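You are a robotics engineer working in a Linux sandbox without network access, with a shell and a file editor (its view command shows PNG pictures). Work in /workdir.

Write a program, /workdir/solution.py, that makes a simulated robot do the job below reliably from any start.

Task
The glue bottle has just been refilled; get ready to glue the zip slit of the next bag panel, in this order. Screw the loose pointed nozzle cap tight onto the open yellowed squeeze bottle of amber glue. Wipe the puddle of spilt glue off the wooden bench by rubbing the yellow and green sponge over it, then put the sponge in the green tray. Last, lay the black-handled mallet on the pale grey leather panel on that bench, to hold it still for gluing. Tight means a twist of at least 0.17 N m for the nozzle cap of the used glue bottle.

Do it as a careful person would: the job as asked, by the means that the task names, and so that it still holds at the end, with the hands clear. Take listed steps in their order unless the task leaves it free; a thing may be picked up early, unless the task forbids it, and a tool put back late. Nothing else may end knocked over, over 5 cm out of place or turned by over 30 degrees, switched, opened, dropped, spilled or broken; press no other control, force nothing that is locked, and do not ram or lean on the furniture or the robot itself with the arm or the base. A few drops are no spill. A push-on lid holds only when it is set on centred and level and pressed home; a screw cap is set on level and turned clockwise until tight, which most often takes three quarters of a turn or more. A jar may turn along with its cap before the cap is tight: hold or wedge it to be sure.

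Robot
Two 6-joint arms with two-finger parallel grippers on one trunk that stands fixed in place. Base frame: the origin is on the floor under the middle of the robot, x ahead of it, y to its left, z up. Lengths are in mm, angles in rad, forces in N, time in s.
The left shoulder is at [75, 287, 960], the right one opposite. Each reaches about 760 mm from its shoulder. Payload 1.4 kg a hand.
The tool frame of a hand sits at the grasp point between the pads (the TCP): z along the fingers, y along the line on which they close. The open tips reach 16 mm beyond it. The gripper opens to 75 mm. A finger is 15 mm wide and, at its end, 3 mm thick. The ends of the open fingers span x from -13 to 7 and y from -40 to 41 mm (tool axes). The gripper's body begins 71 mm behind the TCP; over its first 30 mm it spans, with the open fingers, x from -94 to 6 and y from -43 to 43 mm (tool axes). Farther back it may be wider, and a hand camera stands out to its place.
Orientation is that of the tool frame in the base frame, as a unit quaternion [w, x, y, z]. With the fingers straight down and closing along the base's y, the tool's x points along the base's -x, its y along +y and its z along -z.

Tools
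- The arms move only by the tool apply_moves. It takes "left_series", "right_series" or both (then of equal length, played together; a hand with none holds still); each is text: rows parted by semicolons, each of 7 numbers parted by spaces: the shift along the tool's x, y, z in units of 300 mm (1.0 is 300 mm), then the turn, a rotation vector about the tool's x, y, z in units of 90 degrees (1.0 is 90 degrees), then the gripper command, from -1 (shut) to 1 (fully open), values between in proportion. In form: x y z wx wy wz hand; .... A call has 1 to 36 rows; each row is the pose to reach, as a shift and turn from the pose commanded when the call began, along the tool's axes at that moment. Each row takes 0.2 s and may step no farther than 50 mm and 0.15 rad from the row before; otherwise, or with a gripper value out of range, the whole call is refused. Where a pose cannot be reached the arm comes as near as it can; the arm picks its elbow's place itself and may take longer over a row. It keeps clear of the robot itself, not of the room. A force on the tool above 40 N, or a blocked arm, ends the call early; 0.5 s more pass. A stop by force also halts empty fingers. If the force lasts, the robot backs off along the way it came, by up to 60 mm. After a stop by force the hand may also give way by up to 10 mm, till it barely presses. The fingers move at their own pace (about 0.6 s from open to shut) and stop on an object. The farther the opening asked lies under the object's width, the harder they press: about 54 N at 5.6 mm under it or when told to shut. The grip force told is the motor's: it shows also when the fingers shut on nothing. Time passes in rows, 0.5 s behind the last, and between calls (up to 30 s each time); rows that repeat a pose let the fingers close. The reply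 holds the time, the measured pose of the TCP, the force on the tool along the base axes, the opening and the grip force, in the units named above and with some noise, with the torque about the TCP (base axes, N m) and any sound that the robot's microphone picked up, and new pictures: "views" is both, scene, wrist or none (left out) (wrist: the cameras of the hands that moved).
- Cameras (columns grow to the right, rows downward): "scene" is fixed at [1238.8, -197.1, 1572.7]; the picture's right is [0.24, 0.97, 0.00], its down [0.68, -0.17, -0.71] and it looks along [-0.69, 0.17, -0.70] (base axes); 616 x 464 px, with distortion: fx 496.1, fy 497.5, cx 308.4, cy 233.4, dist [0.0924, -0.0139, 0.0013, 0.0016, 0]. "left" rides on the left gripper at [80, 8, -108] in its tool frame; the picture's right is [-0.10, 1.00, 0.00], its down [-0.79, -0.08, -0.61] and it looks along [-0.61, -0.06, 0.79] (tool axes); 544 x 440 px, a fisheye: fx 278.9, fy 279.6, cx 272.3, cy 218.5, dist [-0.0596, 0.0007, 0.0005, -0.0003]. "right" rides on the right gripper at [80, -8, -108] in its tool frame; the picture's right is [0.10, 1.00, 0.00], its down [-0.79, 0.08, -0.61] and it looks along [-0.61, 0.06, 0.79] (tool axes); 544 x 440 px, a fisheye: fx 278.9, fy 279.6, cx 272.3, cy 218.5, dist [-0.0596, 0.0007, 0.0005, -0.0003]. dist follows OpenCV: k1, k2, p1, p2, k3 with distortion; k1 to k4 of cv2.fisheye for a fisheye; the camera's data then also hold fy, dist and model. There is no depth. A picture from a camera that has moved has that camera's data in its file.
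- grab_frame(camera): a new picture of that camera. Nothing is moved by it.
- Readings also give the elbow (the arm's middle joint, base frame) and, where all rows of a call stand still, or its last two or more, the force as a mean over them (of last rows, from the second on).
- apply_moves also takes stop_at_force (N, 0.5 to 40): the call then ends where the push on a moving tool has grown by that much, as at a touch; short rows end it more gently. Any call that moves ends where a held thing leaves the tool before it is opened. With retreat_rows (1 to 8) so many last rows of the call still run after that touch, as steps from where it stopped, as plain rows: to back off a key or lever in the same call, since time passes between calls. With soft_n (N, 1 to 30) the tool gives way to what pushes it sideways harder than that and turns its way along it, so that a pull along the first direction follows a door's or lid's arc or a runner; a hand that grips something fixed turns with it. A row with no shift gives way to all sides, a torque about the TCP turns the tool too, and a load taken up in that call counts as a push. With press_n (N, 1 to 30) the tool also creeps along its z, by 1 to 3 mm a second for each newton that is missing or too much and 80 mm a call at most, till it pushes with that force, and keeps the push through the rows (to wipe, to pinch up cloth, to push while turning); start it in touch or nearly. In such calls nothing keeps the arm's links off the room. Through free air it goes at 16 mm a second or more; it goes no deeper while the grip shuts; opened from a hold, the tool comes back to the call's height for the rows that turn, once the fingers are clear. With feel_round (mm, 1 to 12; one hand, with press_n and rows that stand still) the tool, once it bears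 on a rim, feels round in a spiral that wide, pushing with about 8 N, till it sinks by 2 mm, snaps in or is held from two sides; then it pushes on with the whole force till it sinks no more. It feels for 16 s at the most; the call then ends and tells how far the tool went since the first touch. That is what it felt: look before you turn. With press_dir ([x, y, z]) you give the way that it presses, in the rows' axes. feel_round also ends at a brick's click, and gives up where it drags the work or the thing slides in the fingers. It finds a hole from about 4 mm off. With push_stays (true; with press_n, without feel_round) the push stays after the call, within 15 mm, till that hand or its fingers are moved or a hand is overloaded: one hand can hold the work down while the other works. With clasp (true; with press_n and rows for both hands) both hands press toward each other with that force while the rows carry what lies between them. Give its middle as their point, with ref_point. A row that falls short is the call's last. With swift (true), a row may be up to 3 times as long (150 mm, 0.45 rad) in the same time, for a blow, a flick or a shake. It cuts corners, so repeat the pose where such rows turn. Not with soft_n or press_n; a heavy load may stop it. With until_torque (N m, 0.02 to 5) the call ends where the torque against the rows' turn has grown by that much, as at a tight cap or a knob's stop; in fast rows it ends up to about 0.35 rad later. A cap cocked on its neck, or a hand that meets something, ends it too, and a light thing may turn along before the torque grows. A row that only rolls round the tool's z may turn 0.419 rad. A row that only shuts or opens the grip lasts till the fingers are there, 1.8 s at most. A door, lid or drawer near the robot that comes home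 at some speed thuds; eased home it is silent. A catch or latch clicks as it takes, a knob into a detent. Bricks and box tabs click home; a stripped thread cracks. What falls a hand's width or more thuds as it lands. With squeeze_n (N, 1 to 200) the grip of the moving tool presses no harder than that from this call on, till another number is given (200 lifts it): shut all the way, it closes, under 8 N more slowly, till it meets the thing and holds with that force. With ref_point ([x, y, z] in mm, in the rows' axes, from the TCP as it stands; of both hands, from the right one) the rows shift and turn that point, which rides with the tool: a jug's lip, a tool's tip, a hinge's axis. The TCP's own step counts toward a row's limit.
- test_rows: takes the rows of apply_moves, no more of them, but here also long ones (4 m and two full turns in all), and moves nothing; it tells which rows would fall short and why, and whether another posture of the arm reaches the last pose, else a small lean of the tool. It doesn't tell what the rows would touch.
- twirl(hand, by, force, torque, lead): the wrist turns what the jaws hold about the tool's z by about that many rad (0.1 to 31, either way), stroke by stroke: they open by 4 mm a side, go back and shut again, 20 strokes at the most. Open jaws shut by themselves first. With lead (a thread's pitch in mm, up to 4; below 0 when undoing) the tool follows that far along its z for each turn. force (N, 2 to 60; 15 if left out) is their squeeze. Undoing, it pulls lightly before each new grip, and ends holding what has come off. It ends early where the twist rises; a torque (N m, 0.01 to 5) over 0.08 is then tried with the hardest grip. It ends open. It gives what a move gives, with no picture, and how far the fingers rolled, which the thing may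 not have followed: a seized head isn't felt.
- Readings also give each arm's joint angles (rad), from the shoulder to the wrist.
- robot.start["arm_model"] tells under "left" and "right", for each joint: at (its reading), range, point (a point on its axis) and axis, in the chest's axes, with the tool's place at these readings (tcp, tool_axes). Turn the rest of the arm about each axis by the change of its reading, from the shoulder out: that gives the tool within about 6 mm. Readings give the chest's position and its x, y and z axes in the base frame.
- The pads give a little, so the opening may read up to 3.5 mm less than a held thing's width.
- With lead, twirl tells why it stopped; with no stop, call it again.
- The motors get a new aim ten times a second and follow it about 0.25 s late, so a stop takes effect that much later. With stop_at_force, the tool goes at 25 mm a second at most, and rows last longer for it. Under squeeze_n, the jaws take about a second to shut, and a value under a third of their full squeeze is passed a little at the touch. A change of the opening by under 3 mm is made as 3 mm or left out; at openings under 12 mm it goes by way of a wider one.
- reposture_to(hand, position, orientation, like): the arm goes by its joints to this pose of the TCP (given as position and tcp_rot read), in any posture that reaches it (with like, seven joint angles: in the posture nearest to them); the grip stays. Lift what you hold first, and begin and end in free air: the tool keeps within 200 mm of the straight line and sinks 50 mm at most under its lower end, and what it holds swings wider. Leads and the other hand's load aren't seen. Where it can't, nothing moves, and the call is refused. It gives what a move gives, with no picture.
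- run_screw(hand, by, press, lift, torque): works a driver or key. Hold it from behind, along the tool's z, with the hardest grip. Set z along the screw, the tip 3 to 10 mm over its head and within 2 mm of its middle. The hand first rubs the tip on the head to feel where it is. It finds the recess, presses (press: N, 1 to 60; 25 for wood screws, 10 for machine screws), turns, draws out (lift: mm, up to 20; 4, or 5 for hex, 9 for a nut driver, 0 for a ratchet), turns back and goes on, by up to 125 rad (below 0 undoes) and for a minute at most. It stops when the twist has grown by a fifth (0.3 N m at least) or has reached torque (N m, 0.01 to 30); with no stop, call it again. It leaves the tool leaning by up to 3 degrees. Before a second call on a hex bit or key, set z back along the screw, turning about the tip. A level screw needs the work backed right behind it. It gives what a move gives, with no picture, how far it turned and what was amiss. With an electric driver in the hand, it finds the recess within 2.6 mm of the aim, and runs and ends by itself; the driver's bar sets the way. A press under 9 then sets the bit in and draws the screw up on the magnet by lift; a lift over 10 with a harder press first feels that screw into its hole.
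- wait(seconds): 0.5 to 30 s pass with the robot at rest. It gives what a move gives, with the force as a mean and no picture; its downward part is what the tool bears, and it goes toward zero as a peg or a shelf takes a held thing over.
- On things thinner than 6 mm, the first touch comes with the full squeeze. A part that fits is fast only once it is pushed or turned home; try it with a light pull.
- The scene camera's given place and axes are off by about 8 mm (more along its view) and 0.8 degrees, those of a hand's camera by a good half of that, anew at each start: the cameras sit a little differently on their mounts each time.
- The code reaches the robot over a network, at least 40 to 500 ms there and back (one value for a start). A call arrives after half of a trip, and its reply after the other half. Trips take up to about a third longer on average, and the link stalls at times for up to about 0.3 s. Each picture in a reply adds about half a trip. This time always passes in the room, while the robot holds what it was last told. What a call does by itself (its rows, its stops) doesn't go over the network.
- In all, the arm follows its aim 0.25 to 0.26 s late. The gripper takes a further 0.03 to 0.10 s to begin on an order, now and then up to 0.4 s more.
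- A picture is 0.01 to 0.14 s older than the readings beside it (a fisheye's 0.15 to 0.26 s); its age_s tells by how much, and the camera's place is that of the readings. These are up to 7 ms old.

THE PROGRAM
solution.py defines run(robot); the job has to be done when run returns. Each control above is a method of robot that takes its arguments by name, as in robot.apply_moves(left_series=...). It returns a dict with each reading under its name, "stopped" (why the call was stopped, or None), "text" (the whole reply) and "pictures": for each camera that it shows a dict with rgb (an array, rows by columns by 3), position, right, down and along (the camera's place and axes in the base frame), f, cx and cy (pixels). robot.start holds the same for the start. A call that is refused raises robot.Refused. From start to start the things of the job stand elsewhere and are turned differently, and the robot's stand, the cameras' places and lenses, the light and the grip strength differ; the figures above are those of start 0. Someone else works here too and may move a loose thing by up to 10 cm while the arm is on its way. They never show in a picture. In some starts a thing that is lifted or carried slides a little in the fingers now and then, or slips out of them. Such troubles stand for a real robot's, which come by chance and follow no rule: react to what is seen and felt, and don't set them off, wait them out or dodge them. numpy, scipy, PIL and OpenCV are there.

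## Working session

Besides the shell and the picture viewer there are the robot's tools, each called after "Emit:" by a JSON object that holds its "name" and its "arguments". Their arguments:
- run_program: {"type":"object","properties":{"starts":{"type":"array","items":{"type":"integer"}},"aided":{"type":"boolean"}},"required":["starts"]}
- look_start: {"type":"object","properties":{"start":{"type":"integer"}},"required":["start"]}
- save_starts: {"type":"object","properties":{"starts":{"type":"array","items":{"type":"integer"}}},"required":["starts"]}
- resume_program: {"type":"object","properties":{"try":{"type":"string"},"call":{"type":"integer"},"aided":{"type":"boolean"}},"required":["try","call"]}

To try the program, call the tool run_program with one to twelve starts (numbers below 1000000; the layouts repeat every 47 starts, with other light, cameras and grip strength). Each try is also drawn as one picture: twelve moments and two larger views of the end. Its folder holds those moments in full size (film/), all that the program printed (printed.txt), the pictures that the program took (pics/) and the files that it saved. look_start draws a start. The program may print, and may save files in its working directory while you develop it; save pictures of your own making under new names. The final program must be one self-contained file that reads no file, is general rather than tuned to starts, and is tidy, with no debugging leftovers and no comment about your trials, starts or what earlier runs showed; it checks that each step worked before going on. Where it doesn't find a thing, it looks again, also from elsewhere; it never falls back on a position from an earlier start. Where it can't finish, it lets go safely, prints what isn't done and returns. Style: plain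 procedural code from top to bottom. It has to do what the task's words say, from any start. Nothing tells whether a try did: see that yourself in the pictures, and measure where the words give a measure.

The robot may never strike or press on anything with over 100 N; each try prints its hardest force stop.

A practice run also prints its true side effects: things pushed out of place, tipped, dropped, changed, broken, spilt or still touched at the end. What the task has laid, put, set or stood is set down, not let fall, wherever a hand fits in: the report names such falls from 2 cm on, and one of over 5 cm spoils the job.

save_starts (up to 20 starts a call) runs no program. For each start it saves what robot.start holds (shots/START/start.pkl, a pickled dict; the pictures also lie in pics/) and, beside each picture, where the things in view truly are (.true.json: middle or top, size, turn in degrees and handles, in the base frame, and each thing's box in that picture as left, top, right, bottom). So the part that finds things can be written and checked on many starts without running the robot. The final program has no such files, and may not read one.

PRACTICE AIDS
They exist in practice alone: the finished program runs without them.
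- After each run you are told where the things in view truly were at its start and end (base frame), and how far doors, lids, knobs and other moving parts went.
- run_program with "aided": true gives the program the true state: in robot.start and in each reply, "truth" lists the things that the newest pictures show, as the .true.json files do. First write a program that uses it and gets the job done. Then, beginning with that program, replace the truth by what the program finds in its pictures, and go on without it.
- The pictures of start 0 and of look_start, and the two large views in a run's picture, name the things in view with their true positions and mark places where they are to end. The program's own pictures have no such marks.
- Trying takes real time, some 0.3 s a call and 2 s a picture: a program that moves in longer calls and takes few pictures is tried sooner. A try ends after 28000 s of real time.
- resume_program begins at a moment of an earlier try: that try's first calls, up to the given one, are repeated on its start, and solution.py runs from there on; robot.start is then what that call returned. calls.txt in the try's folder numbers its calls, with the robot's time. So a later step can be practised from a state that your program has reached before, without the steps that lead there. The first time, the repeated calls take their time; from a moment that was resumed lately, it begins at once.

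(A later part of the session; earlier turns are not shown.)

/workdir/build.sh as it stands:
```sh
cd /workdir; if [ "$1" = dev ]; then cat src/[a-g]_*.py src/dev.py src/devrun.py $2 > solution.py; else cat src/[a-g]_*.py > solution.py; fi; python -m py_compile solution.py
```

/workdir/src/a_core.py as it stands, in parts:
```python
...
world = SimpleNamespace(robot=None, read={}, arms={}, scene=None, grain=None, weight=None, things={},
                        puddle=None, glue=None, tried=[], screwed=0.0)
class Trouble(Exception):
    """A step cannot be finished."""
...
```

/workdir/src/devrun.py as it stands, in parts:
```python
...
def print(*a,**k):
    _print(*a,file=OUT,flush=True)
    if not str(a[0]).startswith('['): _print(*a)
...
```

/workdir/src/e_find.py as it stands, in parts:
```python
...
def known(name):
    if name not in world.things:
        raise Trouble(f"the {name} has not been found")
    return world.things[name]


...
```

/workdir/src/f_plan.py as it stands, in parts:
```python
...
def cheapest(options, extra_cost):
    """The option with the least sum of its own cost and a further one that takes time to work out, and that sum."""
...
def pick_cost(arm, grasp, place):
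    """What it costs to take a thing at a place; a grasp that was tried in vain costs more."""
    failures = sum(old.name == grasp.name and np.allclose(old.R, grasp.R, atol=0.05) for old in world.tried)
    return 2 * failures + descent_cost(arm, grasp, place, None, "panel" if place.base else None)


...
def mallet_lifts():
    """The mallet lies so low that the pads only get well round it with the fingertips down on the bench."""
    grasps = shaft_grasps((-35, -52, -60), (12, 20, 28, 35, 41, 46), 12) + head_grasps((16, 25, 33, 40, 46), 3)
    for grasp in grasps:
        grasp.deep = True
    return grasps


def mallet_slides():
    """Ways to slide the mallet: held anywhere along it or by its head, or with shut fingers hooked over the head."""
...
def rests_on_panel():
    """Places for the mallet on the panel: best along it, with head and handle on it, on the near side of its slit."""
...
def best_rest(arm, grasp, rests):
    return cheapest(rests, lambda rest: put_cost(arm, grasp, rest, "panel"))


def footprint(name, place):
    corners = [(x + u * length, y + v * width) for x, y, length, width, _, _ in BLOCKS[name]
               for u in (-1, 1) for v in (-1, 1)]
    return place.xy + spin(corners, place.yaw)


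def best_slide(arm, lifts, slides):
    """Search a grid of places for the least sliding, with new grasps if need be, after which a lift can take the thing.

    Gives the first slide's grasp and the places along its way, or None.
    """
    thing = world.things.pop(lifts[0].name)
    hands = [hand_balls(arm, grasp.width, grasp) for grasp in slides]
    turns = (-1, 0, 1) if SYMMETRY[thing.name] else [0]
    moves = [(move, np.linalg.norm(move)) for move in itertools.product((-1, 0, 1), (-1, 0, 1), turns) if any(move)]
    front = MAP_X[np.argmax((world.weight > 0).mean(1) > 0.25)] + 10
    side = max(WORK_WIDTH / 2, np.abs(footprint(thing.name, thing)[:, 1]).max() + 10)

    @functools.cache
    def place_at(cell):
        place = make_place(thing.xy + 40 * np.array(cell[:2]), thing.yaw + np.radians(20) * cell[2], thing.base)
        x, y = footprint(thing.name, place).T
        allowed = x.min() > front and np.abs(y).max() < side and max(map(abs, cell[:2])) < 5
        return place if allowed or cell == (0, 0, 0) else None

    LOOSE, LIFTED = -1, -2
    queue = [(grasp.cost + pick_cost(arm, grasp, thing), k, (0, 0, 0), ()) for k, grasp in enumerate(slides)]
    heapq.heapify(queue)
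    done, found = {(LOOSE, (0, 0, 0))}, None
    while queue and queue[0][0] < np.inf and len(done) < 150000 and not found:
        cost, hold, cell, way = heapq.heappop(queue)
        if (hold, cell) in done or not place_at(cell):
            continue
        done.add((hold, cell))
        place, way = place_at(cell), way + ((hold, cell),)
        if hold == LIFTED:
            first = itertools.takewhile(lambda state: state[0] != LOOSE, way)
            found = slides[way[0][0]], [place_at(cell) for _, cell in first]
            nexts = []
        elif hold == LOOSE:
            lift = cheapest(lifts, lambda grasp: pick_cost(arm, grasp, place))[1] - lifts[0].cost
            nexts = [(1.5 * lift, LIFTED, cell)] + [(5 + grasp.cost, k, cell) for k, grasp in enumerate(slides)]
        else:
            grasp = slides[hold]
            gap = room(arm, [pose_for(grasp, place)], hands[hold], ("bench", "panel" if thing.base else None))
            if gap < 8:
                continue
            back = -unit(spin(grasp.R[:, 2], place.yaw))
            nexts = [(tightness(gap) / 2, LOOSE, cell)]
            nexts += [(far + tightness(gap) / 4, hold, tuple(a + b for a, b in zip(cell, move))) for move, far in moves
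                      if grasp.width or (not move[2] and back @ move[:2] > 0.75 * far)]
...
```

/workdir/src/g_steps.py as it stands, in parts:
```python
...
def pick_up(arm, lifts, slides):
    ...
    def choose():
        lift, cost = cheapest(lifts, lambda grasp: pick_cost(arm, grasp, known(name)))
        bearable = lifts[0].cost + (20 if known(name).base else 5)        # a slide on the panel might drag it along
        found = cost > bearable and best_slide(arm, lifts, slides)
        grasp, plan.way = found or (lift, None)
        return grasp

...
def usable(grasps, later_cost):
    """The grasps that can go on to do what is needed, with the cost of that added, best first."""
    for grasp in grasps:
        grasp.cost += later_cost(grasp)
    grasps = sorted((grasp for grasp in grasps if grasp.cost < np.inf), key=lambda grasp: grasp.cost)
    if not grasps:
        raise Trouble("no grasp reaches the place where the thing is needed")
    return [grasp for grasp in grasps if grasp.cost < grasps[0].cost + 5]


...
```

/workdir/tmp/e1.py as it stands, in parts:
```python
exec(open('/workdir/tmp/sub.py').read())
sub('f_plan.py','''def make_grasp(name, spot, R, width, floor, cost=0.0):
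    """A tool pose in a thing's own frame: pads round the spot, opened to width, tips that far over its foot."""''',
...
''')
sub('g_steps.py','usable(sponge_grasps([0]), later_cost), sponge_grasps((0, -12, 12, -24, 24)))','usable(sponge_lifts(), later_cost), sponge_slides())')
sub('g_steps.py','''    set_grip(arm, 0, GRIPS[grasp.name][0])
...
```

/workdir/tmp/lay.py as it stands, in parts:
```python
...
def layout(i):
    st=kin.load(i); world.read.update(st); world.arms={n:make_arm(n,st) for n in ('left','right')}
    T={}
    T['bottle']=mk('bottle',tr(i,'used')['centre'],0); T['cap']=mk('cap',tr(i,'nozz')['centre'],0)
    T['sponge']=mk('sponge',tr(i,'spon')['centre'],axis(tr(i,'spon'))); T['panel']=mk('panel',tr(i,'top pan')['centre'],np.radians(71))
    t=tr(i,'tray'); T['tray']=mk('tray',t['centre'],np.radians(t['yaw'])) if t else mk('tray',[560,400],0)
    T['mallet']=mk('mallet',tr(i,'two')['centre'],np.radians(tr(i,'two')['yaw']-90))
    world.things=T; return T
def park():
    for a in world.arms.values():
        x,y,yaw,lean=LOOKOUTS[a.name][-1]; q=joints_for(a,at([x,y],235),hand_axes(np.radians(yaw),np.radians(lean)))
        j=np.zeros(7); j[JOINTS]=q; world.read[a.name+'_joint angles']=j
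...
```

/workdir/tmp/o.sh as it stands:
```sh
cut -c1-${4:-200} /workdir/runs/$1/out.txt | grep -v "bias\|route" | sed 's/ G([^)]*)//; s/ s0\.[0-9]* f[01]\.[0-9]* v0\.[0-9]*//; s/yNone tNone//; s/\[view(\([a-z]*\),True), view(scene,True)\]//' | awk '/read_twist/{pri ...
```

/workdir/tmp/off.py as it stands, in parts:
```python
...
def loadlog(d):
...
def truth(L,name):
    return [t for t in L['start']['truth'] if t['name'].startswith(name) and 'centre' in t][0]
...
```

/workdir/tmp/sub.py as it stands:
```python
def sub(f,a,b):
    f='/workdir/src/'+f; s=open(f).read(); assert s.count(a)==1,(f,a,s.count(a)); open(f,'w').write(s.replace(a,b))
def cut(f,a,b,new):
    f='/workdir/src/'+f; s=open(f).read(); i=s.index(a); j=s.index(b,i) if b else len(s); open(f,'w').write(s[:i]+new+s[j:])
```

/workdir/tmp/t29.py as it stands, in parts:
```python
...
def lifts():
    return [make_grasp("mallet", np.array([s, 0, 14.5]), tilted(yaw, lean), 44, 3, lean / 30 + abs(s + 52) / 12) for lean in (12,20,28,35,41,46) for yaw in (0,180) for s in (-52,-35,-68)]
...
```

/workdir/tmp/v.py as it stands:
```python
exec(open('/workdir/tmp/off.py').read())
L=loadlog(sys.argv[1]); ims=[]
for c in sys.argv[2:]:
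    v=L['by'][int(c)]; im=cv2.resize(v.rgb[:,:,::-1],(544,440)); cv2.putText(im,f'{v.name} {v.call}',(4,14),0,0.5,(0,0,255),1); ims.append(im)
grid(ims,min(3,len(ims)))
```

```bash
cd /workdir; python tmp/t111.py | grep 052_; sh tmp/o.sh 052_start313 | grep -v "best_wipe\|^ [a-z]\|^arr" | cut -c1-230; python - <<'E'
exec(open('/workdir/tmp/off.py').read())
L=loadlog('052_start313')
for i in range(26,34):
    c=L['calls'][i-1]; r=c[2]
    print(i,c[0],len(str(c[1].get('right_series','')).split(';')),'| op',r.get('right_opening'),'gf',r.get('right_gripper_force'),r.get('right_position'),r.get('right_wrist_force'),r.get('time_s'),r.get('stopped'), [l for l in r.get('text','').split('\n') if 'heard' in l])
E
```

```text
  6.4 052_start313 op 12.9 lean 37 roll -13 tips [5.1 8.1] 
  7.1 052_start313 op 12.9 lean 37 roll -13 tips [4.4 7.4] DROP
  8.8 052_start319 op 13.3 lean 43 roll -13 tips [2.7 5.7] 
  9.4 052_start498 op 13.4 lean 49 roll -12 tips [2.3 5.1] 
 13.7 052_start316 op 13.4 lean 47 roll -0 tips [0.7 0.8] 
  5.5 052_start307 op 30.2 lean 36 roll 12 tips [ 3.6 10. ] 
  5.7 052_start472 op 30.1 lean 47 roll 15 tips [2.2 9.8] 
[12] take_stock  -> None bottleP([ 445.  -221.1] 0 b0) true [445, -218, 819] y-140.0 t0
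[12] MALLET
[12] usable  -> [G(mallet p[-69.   0.  19.] z[ 0.72  0.   -0.69] c2.7),, G(mallet p[-63.   2.  24.] z[ 0.57 -0.2  -0.79] c3.6), G(mallet p[-41.  -
[16] check_on [mallet]  -> 0.96 mal=0.62/0.74 bot=0.25/0.77 cap=0.71/0.68 tra=0.59 pan=0.90 spo=0.85 | mal:0.65/0.73 now P([ 620.8 -319. ] 249 b0)
[18] lower right P([ 620.8 -319. ] 249 b0) [55, 42] -> 41.60 tcp[ 618.1 -306.    65.7] op36.9 F[-4.0, 0.1, 1.0] [620, -314, 772]
[20] check_on [mallet]  -> 0.48 mal=0.64/0.74 bot=0.18/0.75 cap!0.17/0.00 tra=0.60 pan=0.90 spo=0.88 | mal:0.66/0.74 now P([ 620.5 -319.2] 249 b0)
[26] lower right P([ 620.5 -319.2] 249 b0) [30, 20, 10, 0] -> -0.56 tcp[ 627.3 -293.8   23.5] op36.9 F[6.0, -0.7, -0.6] [620, -3
[28] shut_on right -> None tcp[ 627.8 -296.1   22.6] op12.9 F[-1.4, 0.8, 3.6] [620, -314, 772] y-20.0 t2 
[30] anchor right -> None adrift False 
the right arm stopped: stopped in row 10 (right hand): the held thing left the tool; the commanded pose is now the measured one; trying again
[49] take_stock  -> None bottleP([ 445.1 -221. ] 0 b0) true [445, -218, 819] y-140.0 t0
[49] usable  -> [G(mallet p[-69.   0.  19.] z[ 0.72  0.   -0.69] c2.7),, G(mallet p[-63.   2.  24.] z[ 0.57 -0.2  -0.79] c3.6), G(mallet p[-66.  -
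[53] check_on [mallet]  -> 0.79 mal=0.63/0.74 bot=0.25/0.78 tra=0.59 pan=0.90 spo=0.87 cap=0.78/0.77 | mal:0.62/0.73 now P([ 612.4 -339.9] 251 b0)
[55] lower right P([ 612.4 -339.9] 251 b0) [55, 42] -> 41.83 tcp[ 609.5 -325.2   65.9] op36.9 F[-8.0, 1.4, 1.2] [612, -336, 772]
[57] check_on [mallet]  -> 0.43 mal=0.63/0.73 bot=0.21/0.76 tra=0.59 pan=0.90 spo=0.90 cap=0.62/0.79 | mal:0.61/0.73 now P([ 612.3 -340.1] 251 b0)
[63] lower right P([ 612.3 -340.1] 251 b0) [30, 20, 10, 0] -> -0.32 tcp[ 617.6 -316.2   23.8] op36.9 F[-5.8, 1.1, 0.0] [612, -33
[65] shut_on right -> None tcp[ 618.9 -317.2   23.3] op12.9 F[0.7, -0.5, 4.6] [612, -335, 772] y-19.0 t2 
[66] check_hold right -> None tcp[ 598.1 -343.    92.1] op12.9 F[4.2, -0.4, -4.3][591, -359, 839] y-19.0 t1 
[67] check_hold right -> None tcp[590.5 -20.  105.3] op12.9 F[-6.0, -3.9, -2.6][577, -39, 851] y-27.0 t1 
[69] check_on [panel]  -> 0.00 pan=0.90 bot=0.27/0.56 tra=0.61 spo=0.82 cap=0.79/0.74 | pan:0.90/1.00 now P([645.6  12. ] 70 b0) true [650, 14, 76
[75] lower right P([608.2 -16.7] 242 b3) [50, 35, 20, 1] -> 3.63 tcp[616.5   5.2  29.6] op12.9 F[0.8, 0.9, -1.8] [604, -13, 778] y-27.0 t1 
[77] let_go right P([607.9 -17.5] -118 b3) -> None tcp[617.5   4.5  23.8] op37.2 F[-5.1, -3.0, 2.0] 
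[82] lay_mallet  -> None overhang -18 P([608.7 -16.3] -117 b3)P([645.6  12. ] 70 b0)[605, -13, 773] y-27.0 t2[652, 16, 761]  10.6s
[82] cpu 40 pictures 30 time 160.6
26 apply_moves 2 | op 36.9 gf 0.0 [626.8, -286.9, 780.8] [6.0, -0.7, -0.6] 57.3 None []
27 apply_moves 2 | op 36.9 gf 0.1 [626.5, -289.3, 779.3] [-3.5, -0.4, 4.4] 58.3 None []
28 apply_moves 4 | op 12.9 gf 59.3 [627.3, -289.2, 779.9] [-1.4, 0.8, 3.6] 59.9 None []
29 apply_moves 10 | op 0.0 gf 45.2 [619.4, -311.7, 872.2] [-1.3, 0.5, -0.7] 62.3 stopped in row 10 (right hand): the held thing left the tool; the commanded pose is now the measured one []
30 reposture_to 1 | op 0.0 gf 45.3 [619.4, -311.2, 872.1] [-0.4, 0.0, -0.3] 63.1 None []
31 apply_moves 4 | op 46.0 gf 0.1 [619.1, -311.4, 872.0] [0.8, 0.3, -0.4] 64.9 None []
32 apply_moves 5 | op 46.0 gf 0.0 [607.7, -323.5, 914.2] [0.1, 1.5, -1.7] 66.5 None []
33 apply_moves 18 | op 46.0 gf 0.0 [405.1, -434.5, 990.7] [-1.6, 0.9, -2.0] 70.7 None []
```

```bash
cd /workdir; grep -l "has slid\|has slipped" runs/*/out.txt; cat > tmp/t113.py <<'E'
exec(open('/workdir/tmp/lay.py').read())
def desc(g): return '%s s%d lean %.0f roll %.0f'%('head' if g.width>45 else 'shaft',g.p[0],np.degrees(np.arccos(-g.R[2,2])),np.degrees(np.arcsin(g.R[2,1])))
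for i in range(int(sys.argv[1]),47,2):
    T=layout(i); T['cap'].xy=T['bottle'].xy; T['cap'].base=106; T.pop('sponge'); park(); arm=world.arms['right']; m=T['mallet']
    rests=rests_on_panel(); A=mallet_lifts()
    for g in A: g.rest=best_rest(arm,g,rests)[1]
    out=[]
    for G in (A,[copy.copy(g) for g in A if abs(g.R[2,1])<0.05]):
        try: L=usable(G,lambda g:g.rest)
        except Trouble: out.append('no rest'); continue
        g,c=cheapest(L,lambda g:pick_cost(arm,g,m))
        s=''
        if c>L[0].cost+5:
            r=best_slide(arm,L,mallet_slides()); s=' SLIDE %s n%d'%(desc(r[0]),len(r[1])) if r else ' NO SLIDE'
        out.append('best %.1f '%L[0].cost+('%s c%.1f rest %.1f'%(desc(g),c,g.rest) if g else '-')+s)
        if not s and abs(g.R[2,1])<0.05: break
    print(i,T['panel'].xy,'%.0f'%np.degrees(m.yaw),' || '.join(out),flush=True)
E
(python tmp/t113.py 0 > tmp/a0.txt &  python tmp/t113.py 1 > tmp/a1.txt; wait); sort -n tmp/a0.txt tmp/a1.txt
```

```text
runs/025_start5/out.txt
runs/038_start318/out.txt
0 [700.  14.] -250 best 4.9 head s-106 lean 48 roll -14 c8.3 rest 2.0 || best 4.9 - SLIDE head s-106 lean 50 roll -14 n2
1 [600.  14.] -19 best 1.4 shaft s-59 lean 35 roll 0 c1.8 rest 0.3
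2 [700.  14.] 27 best 4.9 head s-111 lean 48 roll 14 c7.0 rest 0.0 || best 4.9 - SLIDE head s-111 lean 41 roll 14 n3
3 [650. -36.] 38 best 1.9 shaft s-61 lean 46 roll 0 c3.7 rest 0.4
4 [700. -36.] 48 best 4.3 head s-109 lean 40 roll -0 c4.3 rest 0.0
5 [650.  14.] 83 best 3.2 head s-109 lean 33 roll 0 c4.1 rest 0.0
6 [700.  14.] -116 best 4.9 - SLIDE shaft s18 lean 38 roll 0 n5 || best 4.9 - SLIDE shaft s18 lean 38 roll 0 n5
7 [650.  14.] 9 best 3.3 head s-109 lean 33 roll 0 c4.2 rest 0.1
8 [650. -36.] -108 best 1.9 shaft s-41 lean 37 roll -14 c4.8 rest 1.3 || best 1.9 - SLIDE head s-109 lean 16 roll -0 n2
9 [650.  14.] -47 best 3.3 - SLIDE head s-111 lean 41 roll -14 n2 || best 3.3 - SLIDE head s-111 lean 41 roll -14 n2
10 [700.  14.] 21 best 4.9 - SLIDE shaft s-100 lean 52 roll 0 n2 || best 4.9 - SLIDE shaft s-100 lean 52 roll 0 n5
11 [650.  14.] -60 best 3.3 shaft s-62 lean 37 roll -14 c5.0 rest 0.3 || best 3.3 shaft s-61 lean 46 roll 0 c5.1 rest 1.7
12 [650. -36.] 37 best 1.9 shaft s-61 lean 46 roll 0 c3.7 rest 0.4
13 [650.  14.] -124 best 3.3 shaft s-24 lean 37 roll -14 c7.2 rest 2.3 || best 3.3 - SLIDE shaft s-51 lean 40 roll -14 n3
14 [650.  64.] -219 best 3.9 - SLIDE shaft s-36 lean 38 roll 0 n2 || best 4.5 - SLIDE shaft s-36 lean 38 roll 0 n2
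15 [650. -36.] -267 best 1.9 head s-109 lean 33 roll 0 c4.1 rest 0.0
16 [600. -36.] -94 best 1.2 shaft s-58 lean 28 roll 0 c1.4 rest 0.5
17 [600.  64.] 70 best 1.5 shaft s-60 lean 41 roll 0 c2.8 rest 0.3
18 [650.  14.] -246 best 3.7 head s-109 lean 33 roll 0 c4.1 rest 0.0
19 [600. -36.] 10 best 1.2 shaft s-58 lean 28 roll 0 c1.4 rest 0.5
20 [650. -36.] 5 best 1.9 shaft s-61 lean 46 roll 0 c3.7 rest 0.4
21 [650.  64.] -5 best 3.9 shaft s-65 lean 48 roll -14 c6.5 rest 0.0 || best 4.5 shaft s-69 lean 46 roll 0 c7.1 rest 3.1
22 [650.  14.] -143 best 3.7 shaft s-22 lean 43 roll -14 c7.7 rest 0.5 || best 3.7 - SLIDE shaft s18 lean 38 roll 0 n5
23 [650.  64.] -22 best 3.9 - SLIDE head s-109 lean 28 roll 0 n2 || best 4.5 - SLIDE head s-109 lean 28 roll 0 n2
24 [600. -36.] -11 best 1.2 shaft s-58 lean 28 roll 0 c1.4 rest 0.5
25 [650.  14.] 22 best 3.2 shaft s-69 lean 46 roll 0 c5.4 rest 1.4
26 [650.  64.] -79 best 3.9 shaft s-61 lean 46 roll 0 c9.0 rest 4.4 SLIDE shaft s-49 lean 12 roll 0 n2 || best 4.5 shaft s-61 lean 46 roll 0 c9.0 rest 4.4
27 [700.  14.] -90 best 4.9 - SLIDE head s-109 lean 28 roll 0 n4 || best 4.9 - SLIDE head s-109 lean 28 roll 0 n5
28 [700. -36.] -102 best 4.3 - SLIDE head s-109 lean 28 roll 0 n3 || best 4.3 - SLIDE head s-109 lean 28 roll 0 n5
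29 [650.  64.] -6 best 3.9 - SLIDE shaft s-98 lean 46 roll 0 n2 || best 4.5 - SLIDE shaft s-98 lean 46 roll 0 n2
30 [600.  14.] -63 best 1.5 shaft s-59 lean 35 roll 0 c1.8 rest 0.3
31 [650.  14.] -111 best 3.3 shaft s-24 lean 37 roll -14 c7.2 rest 2.3 || best 3.3 - SLIDE shaft s-39 lean 18 roll -14 n3
32 [650.  64.] -12 best 3.9 shaft s-64 lean 43 roll -14 c6.5 rest 0.8 || best 4.5 shaft s-69 lean 46 roll 0 c7.5 rest 3.5
33 [650.  14.] -95 best 3.3 shaft s-24 lean 37 roll -14 c7.2 rest 2.3 || best 3.3 - SLIDE head s-109 lean 28 roll 0 n2
34 [650.  14.] 7 best 3.3 shaft s-61 lean 46 roll 0 c5.1 rest 1.7
35 [600.  14.] -258 best 1.5 shaft s-58 lean 24 roll -14 c3.6 rest 0.6 || best 1.5 head s-109 lean 25 roll -0 c3.8 rest 0.0
36 [600.  64.] 4 best 1.5 shaft s-60 lean 41 roll 0 c2.8 rest 0.3
37 [650.  14.] -94 best 3.3 shaft s-22 lean 43 roll -14 c7.7 rest 0.5 || best 3.3 - SLIDE shaft s-49 lean 12 roll 0 n2
38 [650.  14.] -146 best 3.3 shaft s-24 lean 37 roll -14 c7.2 rest 2.3 || best 3.3 - SLIDE shaft s-36 lean 38 roll 0 n4
39 [600.  14.] -152 best 1.4 shaft s-41 lean 37 roll -14 c3.5 rest 0.0 || best 1.4 shaft s-44 lean 35 roll 0 c3.7 rest 2.3
40 [700.  14.] -29 best 4.9 - SLIDE head s-109 lean 39 roll -0 n3 || best 4.9 - SLIDE head s-109 lean 39 roll -0 n5
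41 [600.  14.] -120 best 1.4 shaft s-41 lean 37 roll -14 c3.5 rest 0.0 || best 1.4 shaft s-44 lean 35 roll 0 c3.7 rest 2.3
42 [600.  14.] 26 best 1.4 shaft s-59 lean 35 roll 0 c1.8 rest 0.3
43 [650.  64.] 62 best 3.9 head s-109 lean 46 roll -0 c5.8 rest 0.0
44 [600.  14.] -66 best 1.4 shaft s-59 lean 35 roll 0 c1.8 rest 0.3
45 [600.  14.] 72 best 1.4 shaft s-59 lean 35 roll 0 c1.8 rest 0.3
46 [700. -36.] 77 best 4.3 head s-109 lean 40 roll -0 c4.3 rest 0.0
```

```bash
cd /workdir; python - <<'E'
exec(open('/workdir/tmp/sub.py').read())
sub('f_plan.py','''    """The mallet lies so low that the pads only get well round it with the fingertips down on the bench."""
''','''    """The mallet lies so low that the pads only get well round it with both fingertips down on the bench."""
''')
sub('f_plan.py','''        grasp.deep = True
''','''        grasp.deep, grasp.cost = True, grasp.cost + 16 * abs(grasp.R[2, 1])
''')
sub('f_plan.py','''def best_slide(arm, lifts, slides):
    """Search a grid of places for the least sliding, with new grasps if need be, after which a lift can take the thing.

    Gives the first slide's grasp and the places along its way, or None.
    """
    thing = world.things.pop(lifts[0].name)
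''','''def best_lift(arm, lifts, place):
    """The best of the lifts for a thing at a place, and how much more it costs than the best one would anywhere."""
    lift, cost = cheapest(lifts, lambda grasp: pick_cost(arm, grasp, place))
    return lift, cost - min(grasp.cost for grasp in lifts)


def best_slide(arm, lifts, slides):
    """Search a grid of places for the least sliding, with new grasps if need be, after which a lift can take the thing.

    Gives the first slide's grasp and the places along its way, or None if lifting it where it lies is no worse.
    """
    limit = 2 * best_lift(arm, lifts, known(lifts[0].name))[1]
    thing = world.things.pop(lifts[0].name)
''')
sub('f_plan.py',"queue[0][0] < np.inf and len(done)","queue[0][0] < limit and len(done)")
sub('f_plan.py','''            lift = cheapest(lifts, lambda grasp: pick_cost(arm, grasp, place))[1] - lifts[0].cost
            nexts = [(1.5 * lift, LIFTED, cell)] + [(5 + grasp.cost, k, cell) for k, grasp in enumerate(slides)]
''','''            nexts = [(2 * best_lift(arm, lifts, place)[1], LIFTED, cell)]
            nexts += [(5 + grasp.cost, k, cell) for k, grasp in enumerate(slides)]
''')
sub('g_steps.py','''        lift, cost = cheapest(lifts, lambda grasp: pick_cost(arm, grasp, known(name)))
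        bearable = lifts[0].cost + (20 if known(name).base else 5)        # a slide on the panel might drag it along
        found = cost > bearable and best_slide(arm, lifts, slides)
''','''        lift, excess = best_lift(arm, lifts, known(name))
        bearable = 20 if known(name).base else 4.5          # a slide on the panel might drag it along
        found = excess > bearable and best_slide(arm, lifts, slides)
''')
sub('g_steps.py','''with the cost of that added, best first."""''','''with the cost of that added."""''')
sub('g_steps.py','''    grasps = sorted((grasp for grasp in grasps if grasp.cost < np.inf), key=lambda grasp: grasp.cost)
    if not grasps:
        raise Trouble("no grasp reaches the place where the thing is needed")
    return [grasp for grasp in grasps if grasp.cost < grasps[0].cost + 5]
''','''    least = min(grasp.cost for grasp in grasps)
    if least == np.inf:
        raise Trouble("no grasp reaches the place where the thing is needed")
    return [grasp for grasp in grasps if grasp.cost < least + 12]
''')
E
cat > tmp/t114.py <<'E'
exec(open('/workdir/tmp/lay.py').read())
def desc(g): return '%s s%d lean %.0f roll %.0f'%('hook' if not g.width else 'head' if g.width>45 else 'shaft',g.p[0],np.degrees(np.arccos(-g.R[2,2])),np.degrees(np.arcsin(g.R[2,1])))
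def clutter(i):
    C={}
    for k in (i,i+47):
        if k>59: break
        for c in ('scene','left','right'):
            for t in kin.truth(k,c):
                if 'centre' in t and not any(t['name'].startswith(n) for n in ('used','nozzle cap of the used','spon','tray','top pan','two')) and 700<t['centre'][2]<900: C[t['name']]=t
    return C
def sim(arm,L,m,C=None):
    s=''
    for k in range(5):
        g,ex=best_lift(arm,L,m); r=ex>(20 if m.base else 4.5) and best_slide(arm,L,mallet_slides())
        if not r: return s+(' LIFT %s ex %.1f'%(desc(g),ex) if g else ' FAIL')
        d=r[1][-1].xy-m.xy; s+=' slide %s by %s %.0f;'%(desc(r[0]),d.round(),np.degrees(r[1][-1].yaw-m.yaw))
        if C:
            F=np.vstack([footprint('mallet',p) for p in r[1][1:]]); n=min(C,key=lambda n:cdist([C[n]['centre'][:2]],F).min()); dd=cdist([C[n]['centre'][:2]],F).min()
            if dd<130: s+=' (%s %.0f)'%(n,dd)
        m.xy,m.yaw=r[1][-1].xy,r[1][-1].yaw
    return s+' DITHER'
if __name__=='__main__':
  for i in range(int(sys.argv[1]),47,2):
    T=layout(i); T['cap'].xy=T['bottle'].xy; T['cap'].base=106; T.pop('sponge'); park(); arm=world.arms['right']; m=T['mallet']
    rests=rests_on_panel(); L=usable(mallet_lifts(),lambda g:best_rest(arm,g,rests)[1]); t=time.time()
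    print(i,len(L),sim(arm,L,m,clutter(i)),'%.1fs'%(time.time()-t),flush=True)
E
(python tmp/t114.py 0 > tmp/a0.txt &  python tmp/t114.py 1 > tmp/a1.txt; wait); sort -n tmp/a0.txt tmp/a1.txt
```

```text
0 13  slide head s-106 lean 50 roll -14 by [-40.   0.] 0; LIFT head s-109 lean 46 roll -0 ex 0.1 0.1s
1 75  LIFT shaft s-59 lean 35 roll 0 ex 0.4 0.0s
2 16  slide head s-111 lean 41 roll 14 by [-40.   0.] 40; LIFT head s-109 lean 46 roll -0 ex 0.1 0.2s
3 57  LIFT shaft s-61 lean 46 roll 0 ex 1.8 0.0s
4 27  LIFT head s-109 lean 40 roll -0 ex 0.0 0.0s
5 42  LIFT head s-109 lean 33 roll 0 ex 0.9 0.0s
6 15  slide shaft s18 lean 38 roll 0 by [-160.    0.] -80; LIFT head s-109 lean 46 roll -0 ex 0.1 2.4s
7 41  LIFT head s-109 lean 33 roll 0 ex 0.9 0.0s
8 57  slide head s-109 lean 16 roll -0 by [0. 0.] 20; LIFT shaft s-61 lean 46 roll 0 ex 1.8 0.1s
9 39  slide head s-111 lean 41 roll -14 by [-40.   0.] 20; LIFT shaft s-61 lean 46 roll 0 ex 1.8 0.1s
10 16  slide hook s-100 lean 52 roll 0 by [-160. -160.] 0; LIFT head s-109 lean 46 roll -0 ex 0.1 0.2s
11 42  LIFT shaft s-61 lean 46 roll 0 ex 1.8 0.0s
12 57  LIFT shaft s-61 lean 46 roll 0 ex 1.8 0.0s
13 42  slide shaft s-51 lean 40 roll -14 by [-80. -40.] 40; LIFT shaft s-61 lean 46 roll 0 ex 1.8 1.5s
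14 25  slide shaft s-36 lean 38 roll 0 by [-40.   0.] 0; LIFT head s-109 lean 46 roll -0 ex 0.1 0.1s
15 57  LIFT head s-109 lean 33 roll 0 ex 2.2 0.0s
16 90  LIFT shaft s-58 lean 28 roll 0 ex 0.2 0.0s
17 52  LIFT shaft s-60 lean 41 roll 0 ex 1.3 0.0s
18 41  LIFT head s-109 lean 33 roll 0 ex 0.0 0.0s
19 91  LIFT shaft s-58 lean 28 roll 0 ex 0.3 0.0s
20 57  LIFT shaft s-61 lean 46 roll 0 ex 1.8 0.0s
21 26  LIFT shaft s-69 lean 46 roll 0 ex 2.6 0.0s
22 36  slide shaft s18 lean 38 roll 0 by [-160.    0.] -60; LIFT head s-109 lean 33 roll 0 ex 0.4 3.3s
23 25  slide head s-109 lean 28 roll 0 by [0. 0.] 20; LIFT shaft s-69 lean 46 roll 0 ex 3.6 1.0s
24 92  LIFT shaft s-58 lean 28 roll 0 ex 0.2 0.0s
25 42  LIFT shaft s-69 lean 46 roll 0 ex 2.2 0.0s
26 26  slide shaft s-49 lean 12 roll 0 by [40.  0.] 0; LIFT shaft s-69 lean 46 roll 0 ex 2.6 0.6s
27 16  slide head s-109 lean 28 roll 0 by [-80.  40.] 80; LIFT head s-109 lean 46 roll -0 ex 0.1 0.9s
28 21  slide head s-109 lean 28 roll 0 by [-40.   0.] 80; LIFT head s-109 lean 40 roll -0 ex 0.0 1.0s
29 26  slide hook s-98 lean 46 roll 0 by [-40.   0.] 0; LIFT shaft s-69 lean 46 roll 0 ex 2.6 0.1s
30 75  LIFT shaft s-59 lean 35 roll 0 ex 0.3 0.0s
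31 41  slide shaft s-39 lean 18 roll -14 by [  0. -40.] 40; LIFT shaft s-61 lean 46 roll 0 ex 1.8 0.5s
32 26  LIFT shaft s-69 lean 46 roll 0 ex 2.9 0.0s
33 42  slide head s-109 lean 28 roll 0 by [-40.   0.] 20; LIFT shaft s-61 lean 46 roll 0 ex 1.8 0.2s
34 42  LIFT shaft s-61 lean 46 roll 0 ex 1.8 0.0s
35 75  LIFT head s-109 lean 25 roll -0 ex 2.3 0.0s
36 52  LIFT shaft s-60 lean 41 roll 0 ex 1.3 0.0s
37 39  slide shaft s-49 lean 12 roll 0 by [-40. -40.] 20; LIFT shaft s-61 lean 46 roll 0 ex 1.8 0.4s
38 42  slide shaft s-36 lean 38 roll 0 by [-120.  -80.] 60; LIFT shaft s-61 lean 46 roll 0 ex 1.8 3.6s
39 75  LIFT shaft s-44 lean 35 roll 0 ex 2.3 0.0s
40 16  slide head s-109 lean 39 roll -0 by [-120. -160.] 20; LIFT head s-109 lean 40 roll -0 ex 2.3 2.3s
41 75  LIFT shaft s-44 lean 35 roll 0 ex 2.3 0.0s
42 75  LIFT shaft s-59 lean 35 roll 0 ex 0.4 0.0s
43 26  LIFT head s-109 lean 46 roll -0 ex 1.2 0.0s
44 75  LIFT shaft s-59 lean 35 roll 0 ex 0.4 0.0s
45 75  LIFT shaft s-59 lean 35 roll 0 ex 0.4 0.0s
46 23  LIFT head s-109 lean 40 roll -0 ex 0.0 0.0s
```

```bash
cd /workdir; python - <<'E'
exec(open('/workdir/tmp/off.py').read())
L=loadlog('051_start662')
for i in range(169,180):
    c=L['calls'][i-1]; r=c[2]
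    print(i,c[0],len(str(c[1].get('left_series','')).split(';')),'| op',r.get('left_opening'),'gf',r.get('left_gripper_force'),r.get('left_position'),r.get('left_wrist_force'),r.get('time_s'),r.get('stopped'), [l for l in r.get('text','').split('\n') if 'heard' in l])
print([k for k in L['by'] if 160<k<200])
E
python tmp/v.py 051_start662 163 164 176 177; sed -n '/^def check_on/,/^def take_stock/p;/^def refind/,/^def /p' src/e_find.py
```

```text
169 apply_moves 2 | op 74.8 gf 0.2 [603.5, 135.4, 793.1] [-6.4, 1.9, 0.1] 270.6 None []
170 apply_moves 2 | op 74.8 gf 0.1 [603.1, 137.3, 791.3] [1.6, -0.1, -1.5] 271.6 None []
171 apply_moves 4 | op 52.5 gf 3.8 [604.2, 138.0, 795.2] [11.3, -3.8, 0.3] 274.2 None []
172 apply_moves 6 | op 52.5 gf 4.1 [561.7, 138.6, 792.3] [5.5, -3.0, -0.2] 275.9 None []
173 apply_moves 2 | op 52.5 gf 3.5 [560.9, 139.4, 794.4] [8.6, -3.6, -0.5] 276.9 None []
174 apply_moves 4 | op 75.0 gf 0.1 [561.8, 138.8, 794.4] [-0.4, 0.9, -0.6] 279.3 None []
175 apply_moves 7 | op 75.0 gf 0.1 [540.9, 133.6, 857.9] [-0.8, 0.6, -1.1] 281.3 None []
176 grab_frame 1 | op None gf None None None None None []
177 grab_frame 1 | op None gf None None None None None []
178 apply_moves 1 | op 75.0 gf 0.1 [541.1, 133.5, 858.2] [0.2, 1.5, -2.6] 283.1 None []
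179 apply_moves 1 | op 75.0 gf 0.0 [541.2, 133.4, 858.4] [0.2, 0.6, -2.9] 284.7 None []
[163, 164, 176, 177, 185, 187, 189, 191, 193, 195, 196, 198]
def refind(name, views):
    """Bring a thing's place up to date. Tells the change in mm."""
    thing = known(name)
    same, there = in_place(thing, views)
    new, margin = find(name, views, thing.xy, 130), 0.1 if name in FITS else 0.02
    if there and (not new or new.score + 2 * new.fit < same.score + 2 * same.fit + margin):
        new = same
    if not new:
        raise Trouble(f"the {name} is not where it was")
    return move_to(thing, new)


def capped():
def check_on(names, views):
    """Find these things again, and any other that has plainly been moved. Tells the largest change in mm."""
    changes = [0.0] + [refind(name, views) for name in names]
    for thing in world.things.values():
        if thing.name not in names and (thing.name != "cap" or not capped()):
            same, there = in_place(thing, views)
            new = None if there or same.seen < 0.6 else find(thing.name, views, thing.xy, 130)
            if new and new.seen > 0.6 and new.score + new.fit > same.score + same.fit + 0.3:
                changes.append(move_to(thing, new))
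    return max(changes)


def glue_shown(views, xy):
    """The views' votes for glue at these places, without what the amber bottle hides."""
    views = copy.deepcopy(views)
    for view in views:
        for height in range(10, 110, 10):
            X = at(known("bottle").xy, height)
            radius = view.fx * 38 / np.linalg.norm(X - view.p)
            cv2.circle(view.free, tuple(int(c) for c in project(view, X)), int(radius), 0, -1)
    return votes(views, "glue", xy, 0)


def find_puddle(views):
    """Places 2 mm apart that cover the largest patch of glue on the bench, or None."""
    xy = lattice(*WHOLE_BENCH, 2.0)
    mask = (glue_shown(views, xy) > 0.2).astype(np.uint8)
    mask = cv2.morphologyEx(mask, cv2.MORPH_OPEN, np.ones((3, 3), np.uint8))
    mask = cv2.morphologyEx(mask, cv2.MORPH_CLOSE, np.ones((7, 7), np.uint8))
    count, labels, stats, _ = cv2.connectedComponentsWithStats(mask)
    if count < 2 or stats[1:, cv2.CC_STAT_AREA].max() < 300:
        return None
    return xy[labels == 1 + stats[1:, cv2.CC_STAT_AREA].argmax()]


def take_stock(views):
```

View /workdir/tmp/m.png

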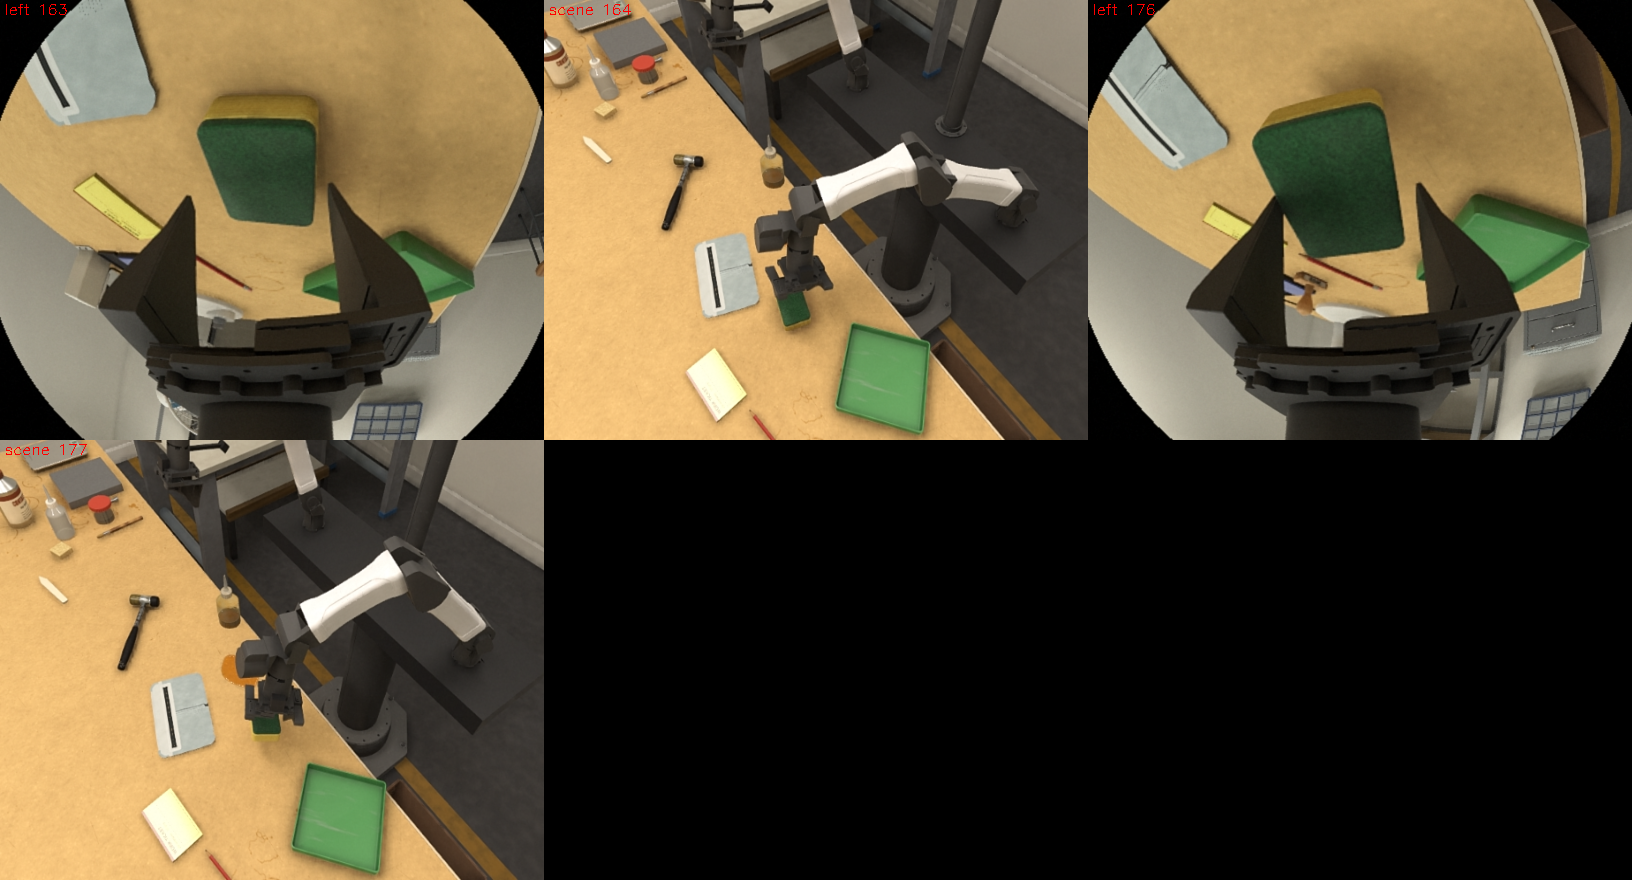

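```bash
cd /workdir; sh build.sh; python tmp/lint.py; awk 'length>120' solution.py; sh build.sh dev
```

```text
attrs never read set()
```

Emit:
{"name": "run_program", "arguments": {"starts": [707,711,715,718,727,733]}}

```text
start 707: the program ran to its end; ended at 720 s after 340 calls; force stops 0; side effects: none; picture: runs/053_start707/film.png
truly, at the start (base frame, mm): used glue bottle middle [542.0, -230.0, 819.0], turned 33.0 degrees; sponge middle [535.0, 203.0, 776.0]; tray for finished tags top [561.0, 402.0, 763.0], turned -161.0 degrees; two-faced mallet middle [798.0, -305.0, 772.0], turned 117.0 degrees; top panel of the left pile middle [700.0, 14.0, 763.0], its own corners [[661.0, 128.0, 764.0], [599.0, -53.0, 762.0], [724.0, -96.0, 763.0], [786.0, 86.0, 762.0]], 100% lying open; nozzle cap of the used glue bottle middle [490.0, -310.0, 793.0], turned -90.0 degrees
truly, at the end (base frame, mm): used glue bottle middle [543.0, -229.0, 819.0], turned 29.0 degrees; sponge middle [557.0, 399.0, 780.0]; tray for finished tags top [561.0, 402.0, 763.0], turned -161.0 degrees; two-faced mallet middle [694.0, 50.0, 773.0], turned 160.0 degrees; top panel of the left pile middle [702.0, 14.0, 761.0], its own corners [[660.0, 128.0, 761.0], [601.0, -54.0, 761.0], [727.0, -95.0, 761.0], [786.0, 87.0, 761.0]], 100% lying open; nozzle cap of the used glue bottle middle [543.0, -229.0, 898.0], turned 180.0 degrees; tray for finished tags middle [561.0, 402.0, 772.0], turned -161.0 degrees; glue brush middle [535.0, -726.0, 765.0], turned -87.0 degrees; lid of the glue pot middle [560.0, -800.0, 818.0], turned -90.0 degrees; glue pot middle [560.0, -800.0, 791.0], turned -90.0 degrees
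truly, parts that move: drying fan speed dial turns from 0 (shut) to 120 (open) degrees: 0 at the start, 0 to 0 on the way, 0 at the end
Done: cap tight, spill wiped, sponge in the tray, mallet on the panel.

start 711: the program ran to its end; ended at 741 s after 456 calls; force stops 0; side effects: none; picture: runs/053_start711/film.png
truly, at the start (base frame, mm): used glue bottle middle [482.0, -109.0, 819.0], turned 61.0 degrees; sponge middle [468.0, 143.0, 776.0]; tray for finished tags top [552.0, 323.0, 763.0], turned 99.0 degrees; two-faced mallet middle [624.0, -309.0, 772.0], turned -26.0 degrees; top panel of the left pile middle [700.0, 14.0, 763.0], its own corners [[661.0, 128.0, 764.0], [599.0, -53.0, 762.0], [724.0, -96.0, 763.0], [786.0, 86.0, 762.0]], 100% lying open; nozzle cap of the used glue bottle middle [490.0, -310.0, 793.0], turned -90.0 degrees; tray for finished tags middle [552.0, 323.0, 772.0], turned 99.0 degrees
truly, at the end (base frame, mm): used glue bottle middle [479.0, -111.0, 819.0], turned 59.0 degrees; sponge middle [549.0, 321.0, 780.0]; tray for finished tags top [552.0, 323.0, 763.0], turned 99.0 degrees; two-faced mallet middle [694.0, 43.0, 773.0], turned 160.0 degrees; top panel of the left pile middle [702.0, 15.0, 761.0], its own corners [[661.0, 129.0, 761.0], [601.0, -53.0, 761.0], [726.0, -95.0, 761.0], [787.0, 87.0, 761.0]], 100% lying open; tray for finished tags middle [552.0, 323.0, 772.0], turned 99.0 degrees; nozzle cap of the used glue bottle middle [479.0, -111.0, 898.0], turned -157.0 degrees; glue brush middle [535.0, -726.0, 765.0], turned -87.0 degrees; lid of the glue pot middle [560.0, -800.0, 818.0], turned -90.0 degrees; glue pot middle [560.0, -800.0, 791.0], turned -90.0 degrees
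the cap did not go over the neck; trying again
Done: cap tight, spill wiped, sponge in the tray, mallet on the panel.

start 715: the program ran to its end; ended at 652 s after 330 calls; force stops 0; side effects: none; picture: runs/053_start715/film.png
truly, at the start (base frame, mm): used glue bottle middle [549.0, -225.0, 819.0], turned -128.0 degrees; sponge middle [477.0, 214.0, 776.0]; tray for finished tags top [479.0, 400.0, 763.0], turned 84.0 degrees; two-faced mallet middle [828.0, -248.0, 772.0], turned 111.0 degrees; top panel of the left pile middle [700.0, 14.0, 763.0], its own corners [[661.0, 128.0, 764.0], [599.0, -53.0, 762.0], [724.0, -96.0, 763.0], [786.0, 86.0, 762.0]], 100% lying open; nozzle cap of the used glue bottle middle [490.0, -310.0, 793.0], turned -90.0 degrees; glue brush middle [535.0, -726.0, 765.0], turned -87.0 degrees
truly, at the end (base frame, mm): used glue bottle middle [546.0, -229.0, 819.0], turned -131.0 degrees; sponge middle [476.0, 399.0, 780.0]; tray for finished tags top [479.0, 400.0, 763.0], turned 84.0 degrees; two-faced mallet middle [691.0, 50.0, 773.0], turned 160.0 degrees; top panel of the left pile middle [701.0, 14.0, 761.0], its own corners [[661.0, 129.0, 761.0], [600.0, -53.0, 761.0], [725.0, -96.0, 761.0], [787.0, 86.0, 761.0]], 100% lying open; tray for finished tags middle [479.0, 400.0, 772.0], turned 84.0 degrees; nozzle cap of the used glue bottle middle [546.0, -229.0, 898.0], turned 173.0 degrees; glue brush middle [535.0, -726.0, 765.0], turned -87.0 degrees; lid of the glue pot middle [560.0, -800.0, 818.0], turned -90.0 degrees; glue pot middle [560.0, -800.0, 791.0], turned -90.0 degrees
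Done: cap tight, spill wiped, sponge in the tray, mallet on the panel.

start 718: the program ran to its end; ended at 578 s after 306 calls; force stops 0; side effects: none; picture: runs/053_start718/film.png
truly, at the start (base frame, mm): used glue bottle middle [389.0, -231.0, 819.0], turned 10.0 degrees; sponge middle [479.0, 224.0, 776.0]; tray for finished tags top [516.0, 416.0, 763.0], turned -92.0 degrees; two-faced mallet middle [647.0, -332.0, 772.0], turned -34.0 degrees; top panel of the left pile middle [650.0, 14.0, 763.0], its own corners [[611.0, 128.0, 764.0], [549.0, -53.0, 762.0], [674.0, -96.0, 763.0], [736.0, 86.0, 762.0]], 100% lying open; nozzle cap of the used glue bottle middle [440.0, -310.0, 793.0], turned -90.0 degrees; glue brush middle [485.0, -726.0, 765.0], turned -87.0 degrees; tray for finished tags middle [516.0, 416.0, 772.0], turned -92.0 degrees; lid of the glue pot middle [510.0, -800.0, 818.0], turned -90.0 degrees
truly, at the end (base frame, mm): used glue bottle middle [383.0, -234.0, 819.0], turned 7.0 degrees; sponge middle [514.0, 415.0, 780.0]; tray for finished tags top [516.0, 416.0, 763.0], turned -92.0 degrees; two-faced mallet middle [645.0, 43.0, 773.0], turned 153.0 degrees; top panel of the left pile middle [650.0, 14.0, 761.0], its own corners [[610.0, 129.0, 761.0], [548.0, -53.0, 761.0], [674.0, -96.0, 761.0], [736.0, 86.0, 761.0]], 100% lying open; nozzle cap of the used glue bottle middle [383.0, -234.0, 898.0], turned -156.0 degrees; tray for finished tags middle [516.0, 416.0, 772.0], turned -92.0 degrees; glue brush middle [485.0, -726.0, 765.0], turned -87.0 degrees; lid of the glue pot middle [510.0, -800.0, 818.0], turned -90.0 degrees; pencil middle [730.0, 410.0, 764.0], turned -80.0 degrees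; glue pot middle [510.0, -800.0, 791.0], turned -90.0 degrees
Done: cap tight, spill wiped, sponge in the tray, mallet on the panel.

start 727: the program ran to its end; ended at 576 s after 336 calls; force stops 0; side effects: none; picture: runs/053_start727/film.png
truly, at the start (base frame, mm): used glue bottle middle [506.0, -132.0, 819.0], turned 3.0 degrees; sponge middle [404.0, 117.0, 776.0]; tray for finished tags top [459.0, 365.0, 763.0], turned 69.0 degrees; two-faced mallet middle [660.0, -305.0, 772.0], turned -53.0 degrees; top panel of the left pile middle [650.0, 14.0, 763.0], its own corners [[611.0, 128.0, 764.0], [549.0, -53.0, 762.0], [674.0, -96.0, 763.0], [736.0, 86.0, 762.0]], 100% lying open; nozzle cap of the used glue bottle middle [440.0, -310.0, 793.0], turned -90.0 degrees; tray for finished tags middle [459.0, 365.0, 772.0], turned 69.0 degrees
truly, at the end (base frame, mm): used glue bottle middle [506.0, -133.0, 819.0], turned 2.0 degrees; sponge middle [458.0, 365.0, 780.0]; tray for finished tags top [459.0, 365.0, 763.0], turned 69.0 degrees; two-faced mallet middle [643.0, 54.0, 773.0], turned 161.0 degrees; top panel of the left pile middle [651.0, 14.0, 761.0], its own corners [[611.0, 128.0, 761.0], [550.0, -53.0, 761.0], [675.0, -95.0, 761.0], [736.0, 86.0, 761.0]], 100% lying open; tray for finished tags middle [459.0, 365.0, 772.0], turned 69.0 degrees; nozzle cap of the used glue bottle middle [506.0, -133.0, 898.0], turned -179.0 degrees; glue brush middle [485.0, -726.0, 765.0], turned -87.0 degrees; lid of the glue pot middle [510.0, -800.0, 818.0], turned -90.0 degrees; pencil middle [730.0, 410.0, 764.0], turned -80.0 degrees; glue pot middle [510.0, -800.0, 791.0], turned -90.0 degrees
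Done: cap tight, spill wiped, sponge in the tray, mallet on the panel.

start 733: the program ran to its end; ended at 632 s after 346 calls; force stops 0; side effects: none; picture: runs/053_start733/film.png
truly, at the start (base frame, mm): used glue bottle middle [537.0, -178.0, 819.0], turned -113.0 degrees; sponge middle [442.0, 84.0, 776.0]; tray for finished tags top [582.0, 255.0, 763.0], turned 174.0 degrees; two-faced mallet middle [603.0, -505.0, 772.0], turned -12.0 degrees; top panel of the left pile middle [700.0, -36.0, 763.0], its own corners [[661.0, 78.0, 764.0], [599.0, -103.0, 762.0], [724.0, -146.0, 763.0], [786.0, 36.0, 762.0]], 100% lying open; nozzle cap of the used glue bottle middle [490.0, -360.0, 793.0], turned -90.0 degrees; tray for finished tags middle [582.0, 255.0, 772.0], turned 174.0 degrees
truly, at the end (base frame, mm): used glue bottle middle [537.0, -175.0, 819.0], turned -111.0 degrees; sponge middle [581.0, 253.0, 780.0]; tray for finished tags top [582.0, 255.0, 763.0], turned 174.0 degrees; two-faced mallet middle [680.0, 7.0, 773.0], turned 168.0 degrees; top panel of the left pile middle [703.0, -32.0, 761.0], its own corners [[666.0, 84.0, 761.0], [601.0, -96.0, 761.0], [725.0, -142.0, 761.0], [790.0, 38.0, 761.0]], 100% lying open; nozzle cap of the used glue bottle middle [537.0, -175.0, 898.0], turned -170.0 degrees; tray for finished tags middle [582.0, 255.0, 772.0], turned 174.0 degrees; glue brush middle [535.0, -776.0, 765.0], turned -87.0 degrees
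Done: cap tight, spill wiped, sponge in the tray, mallet on the panel.
```

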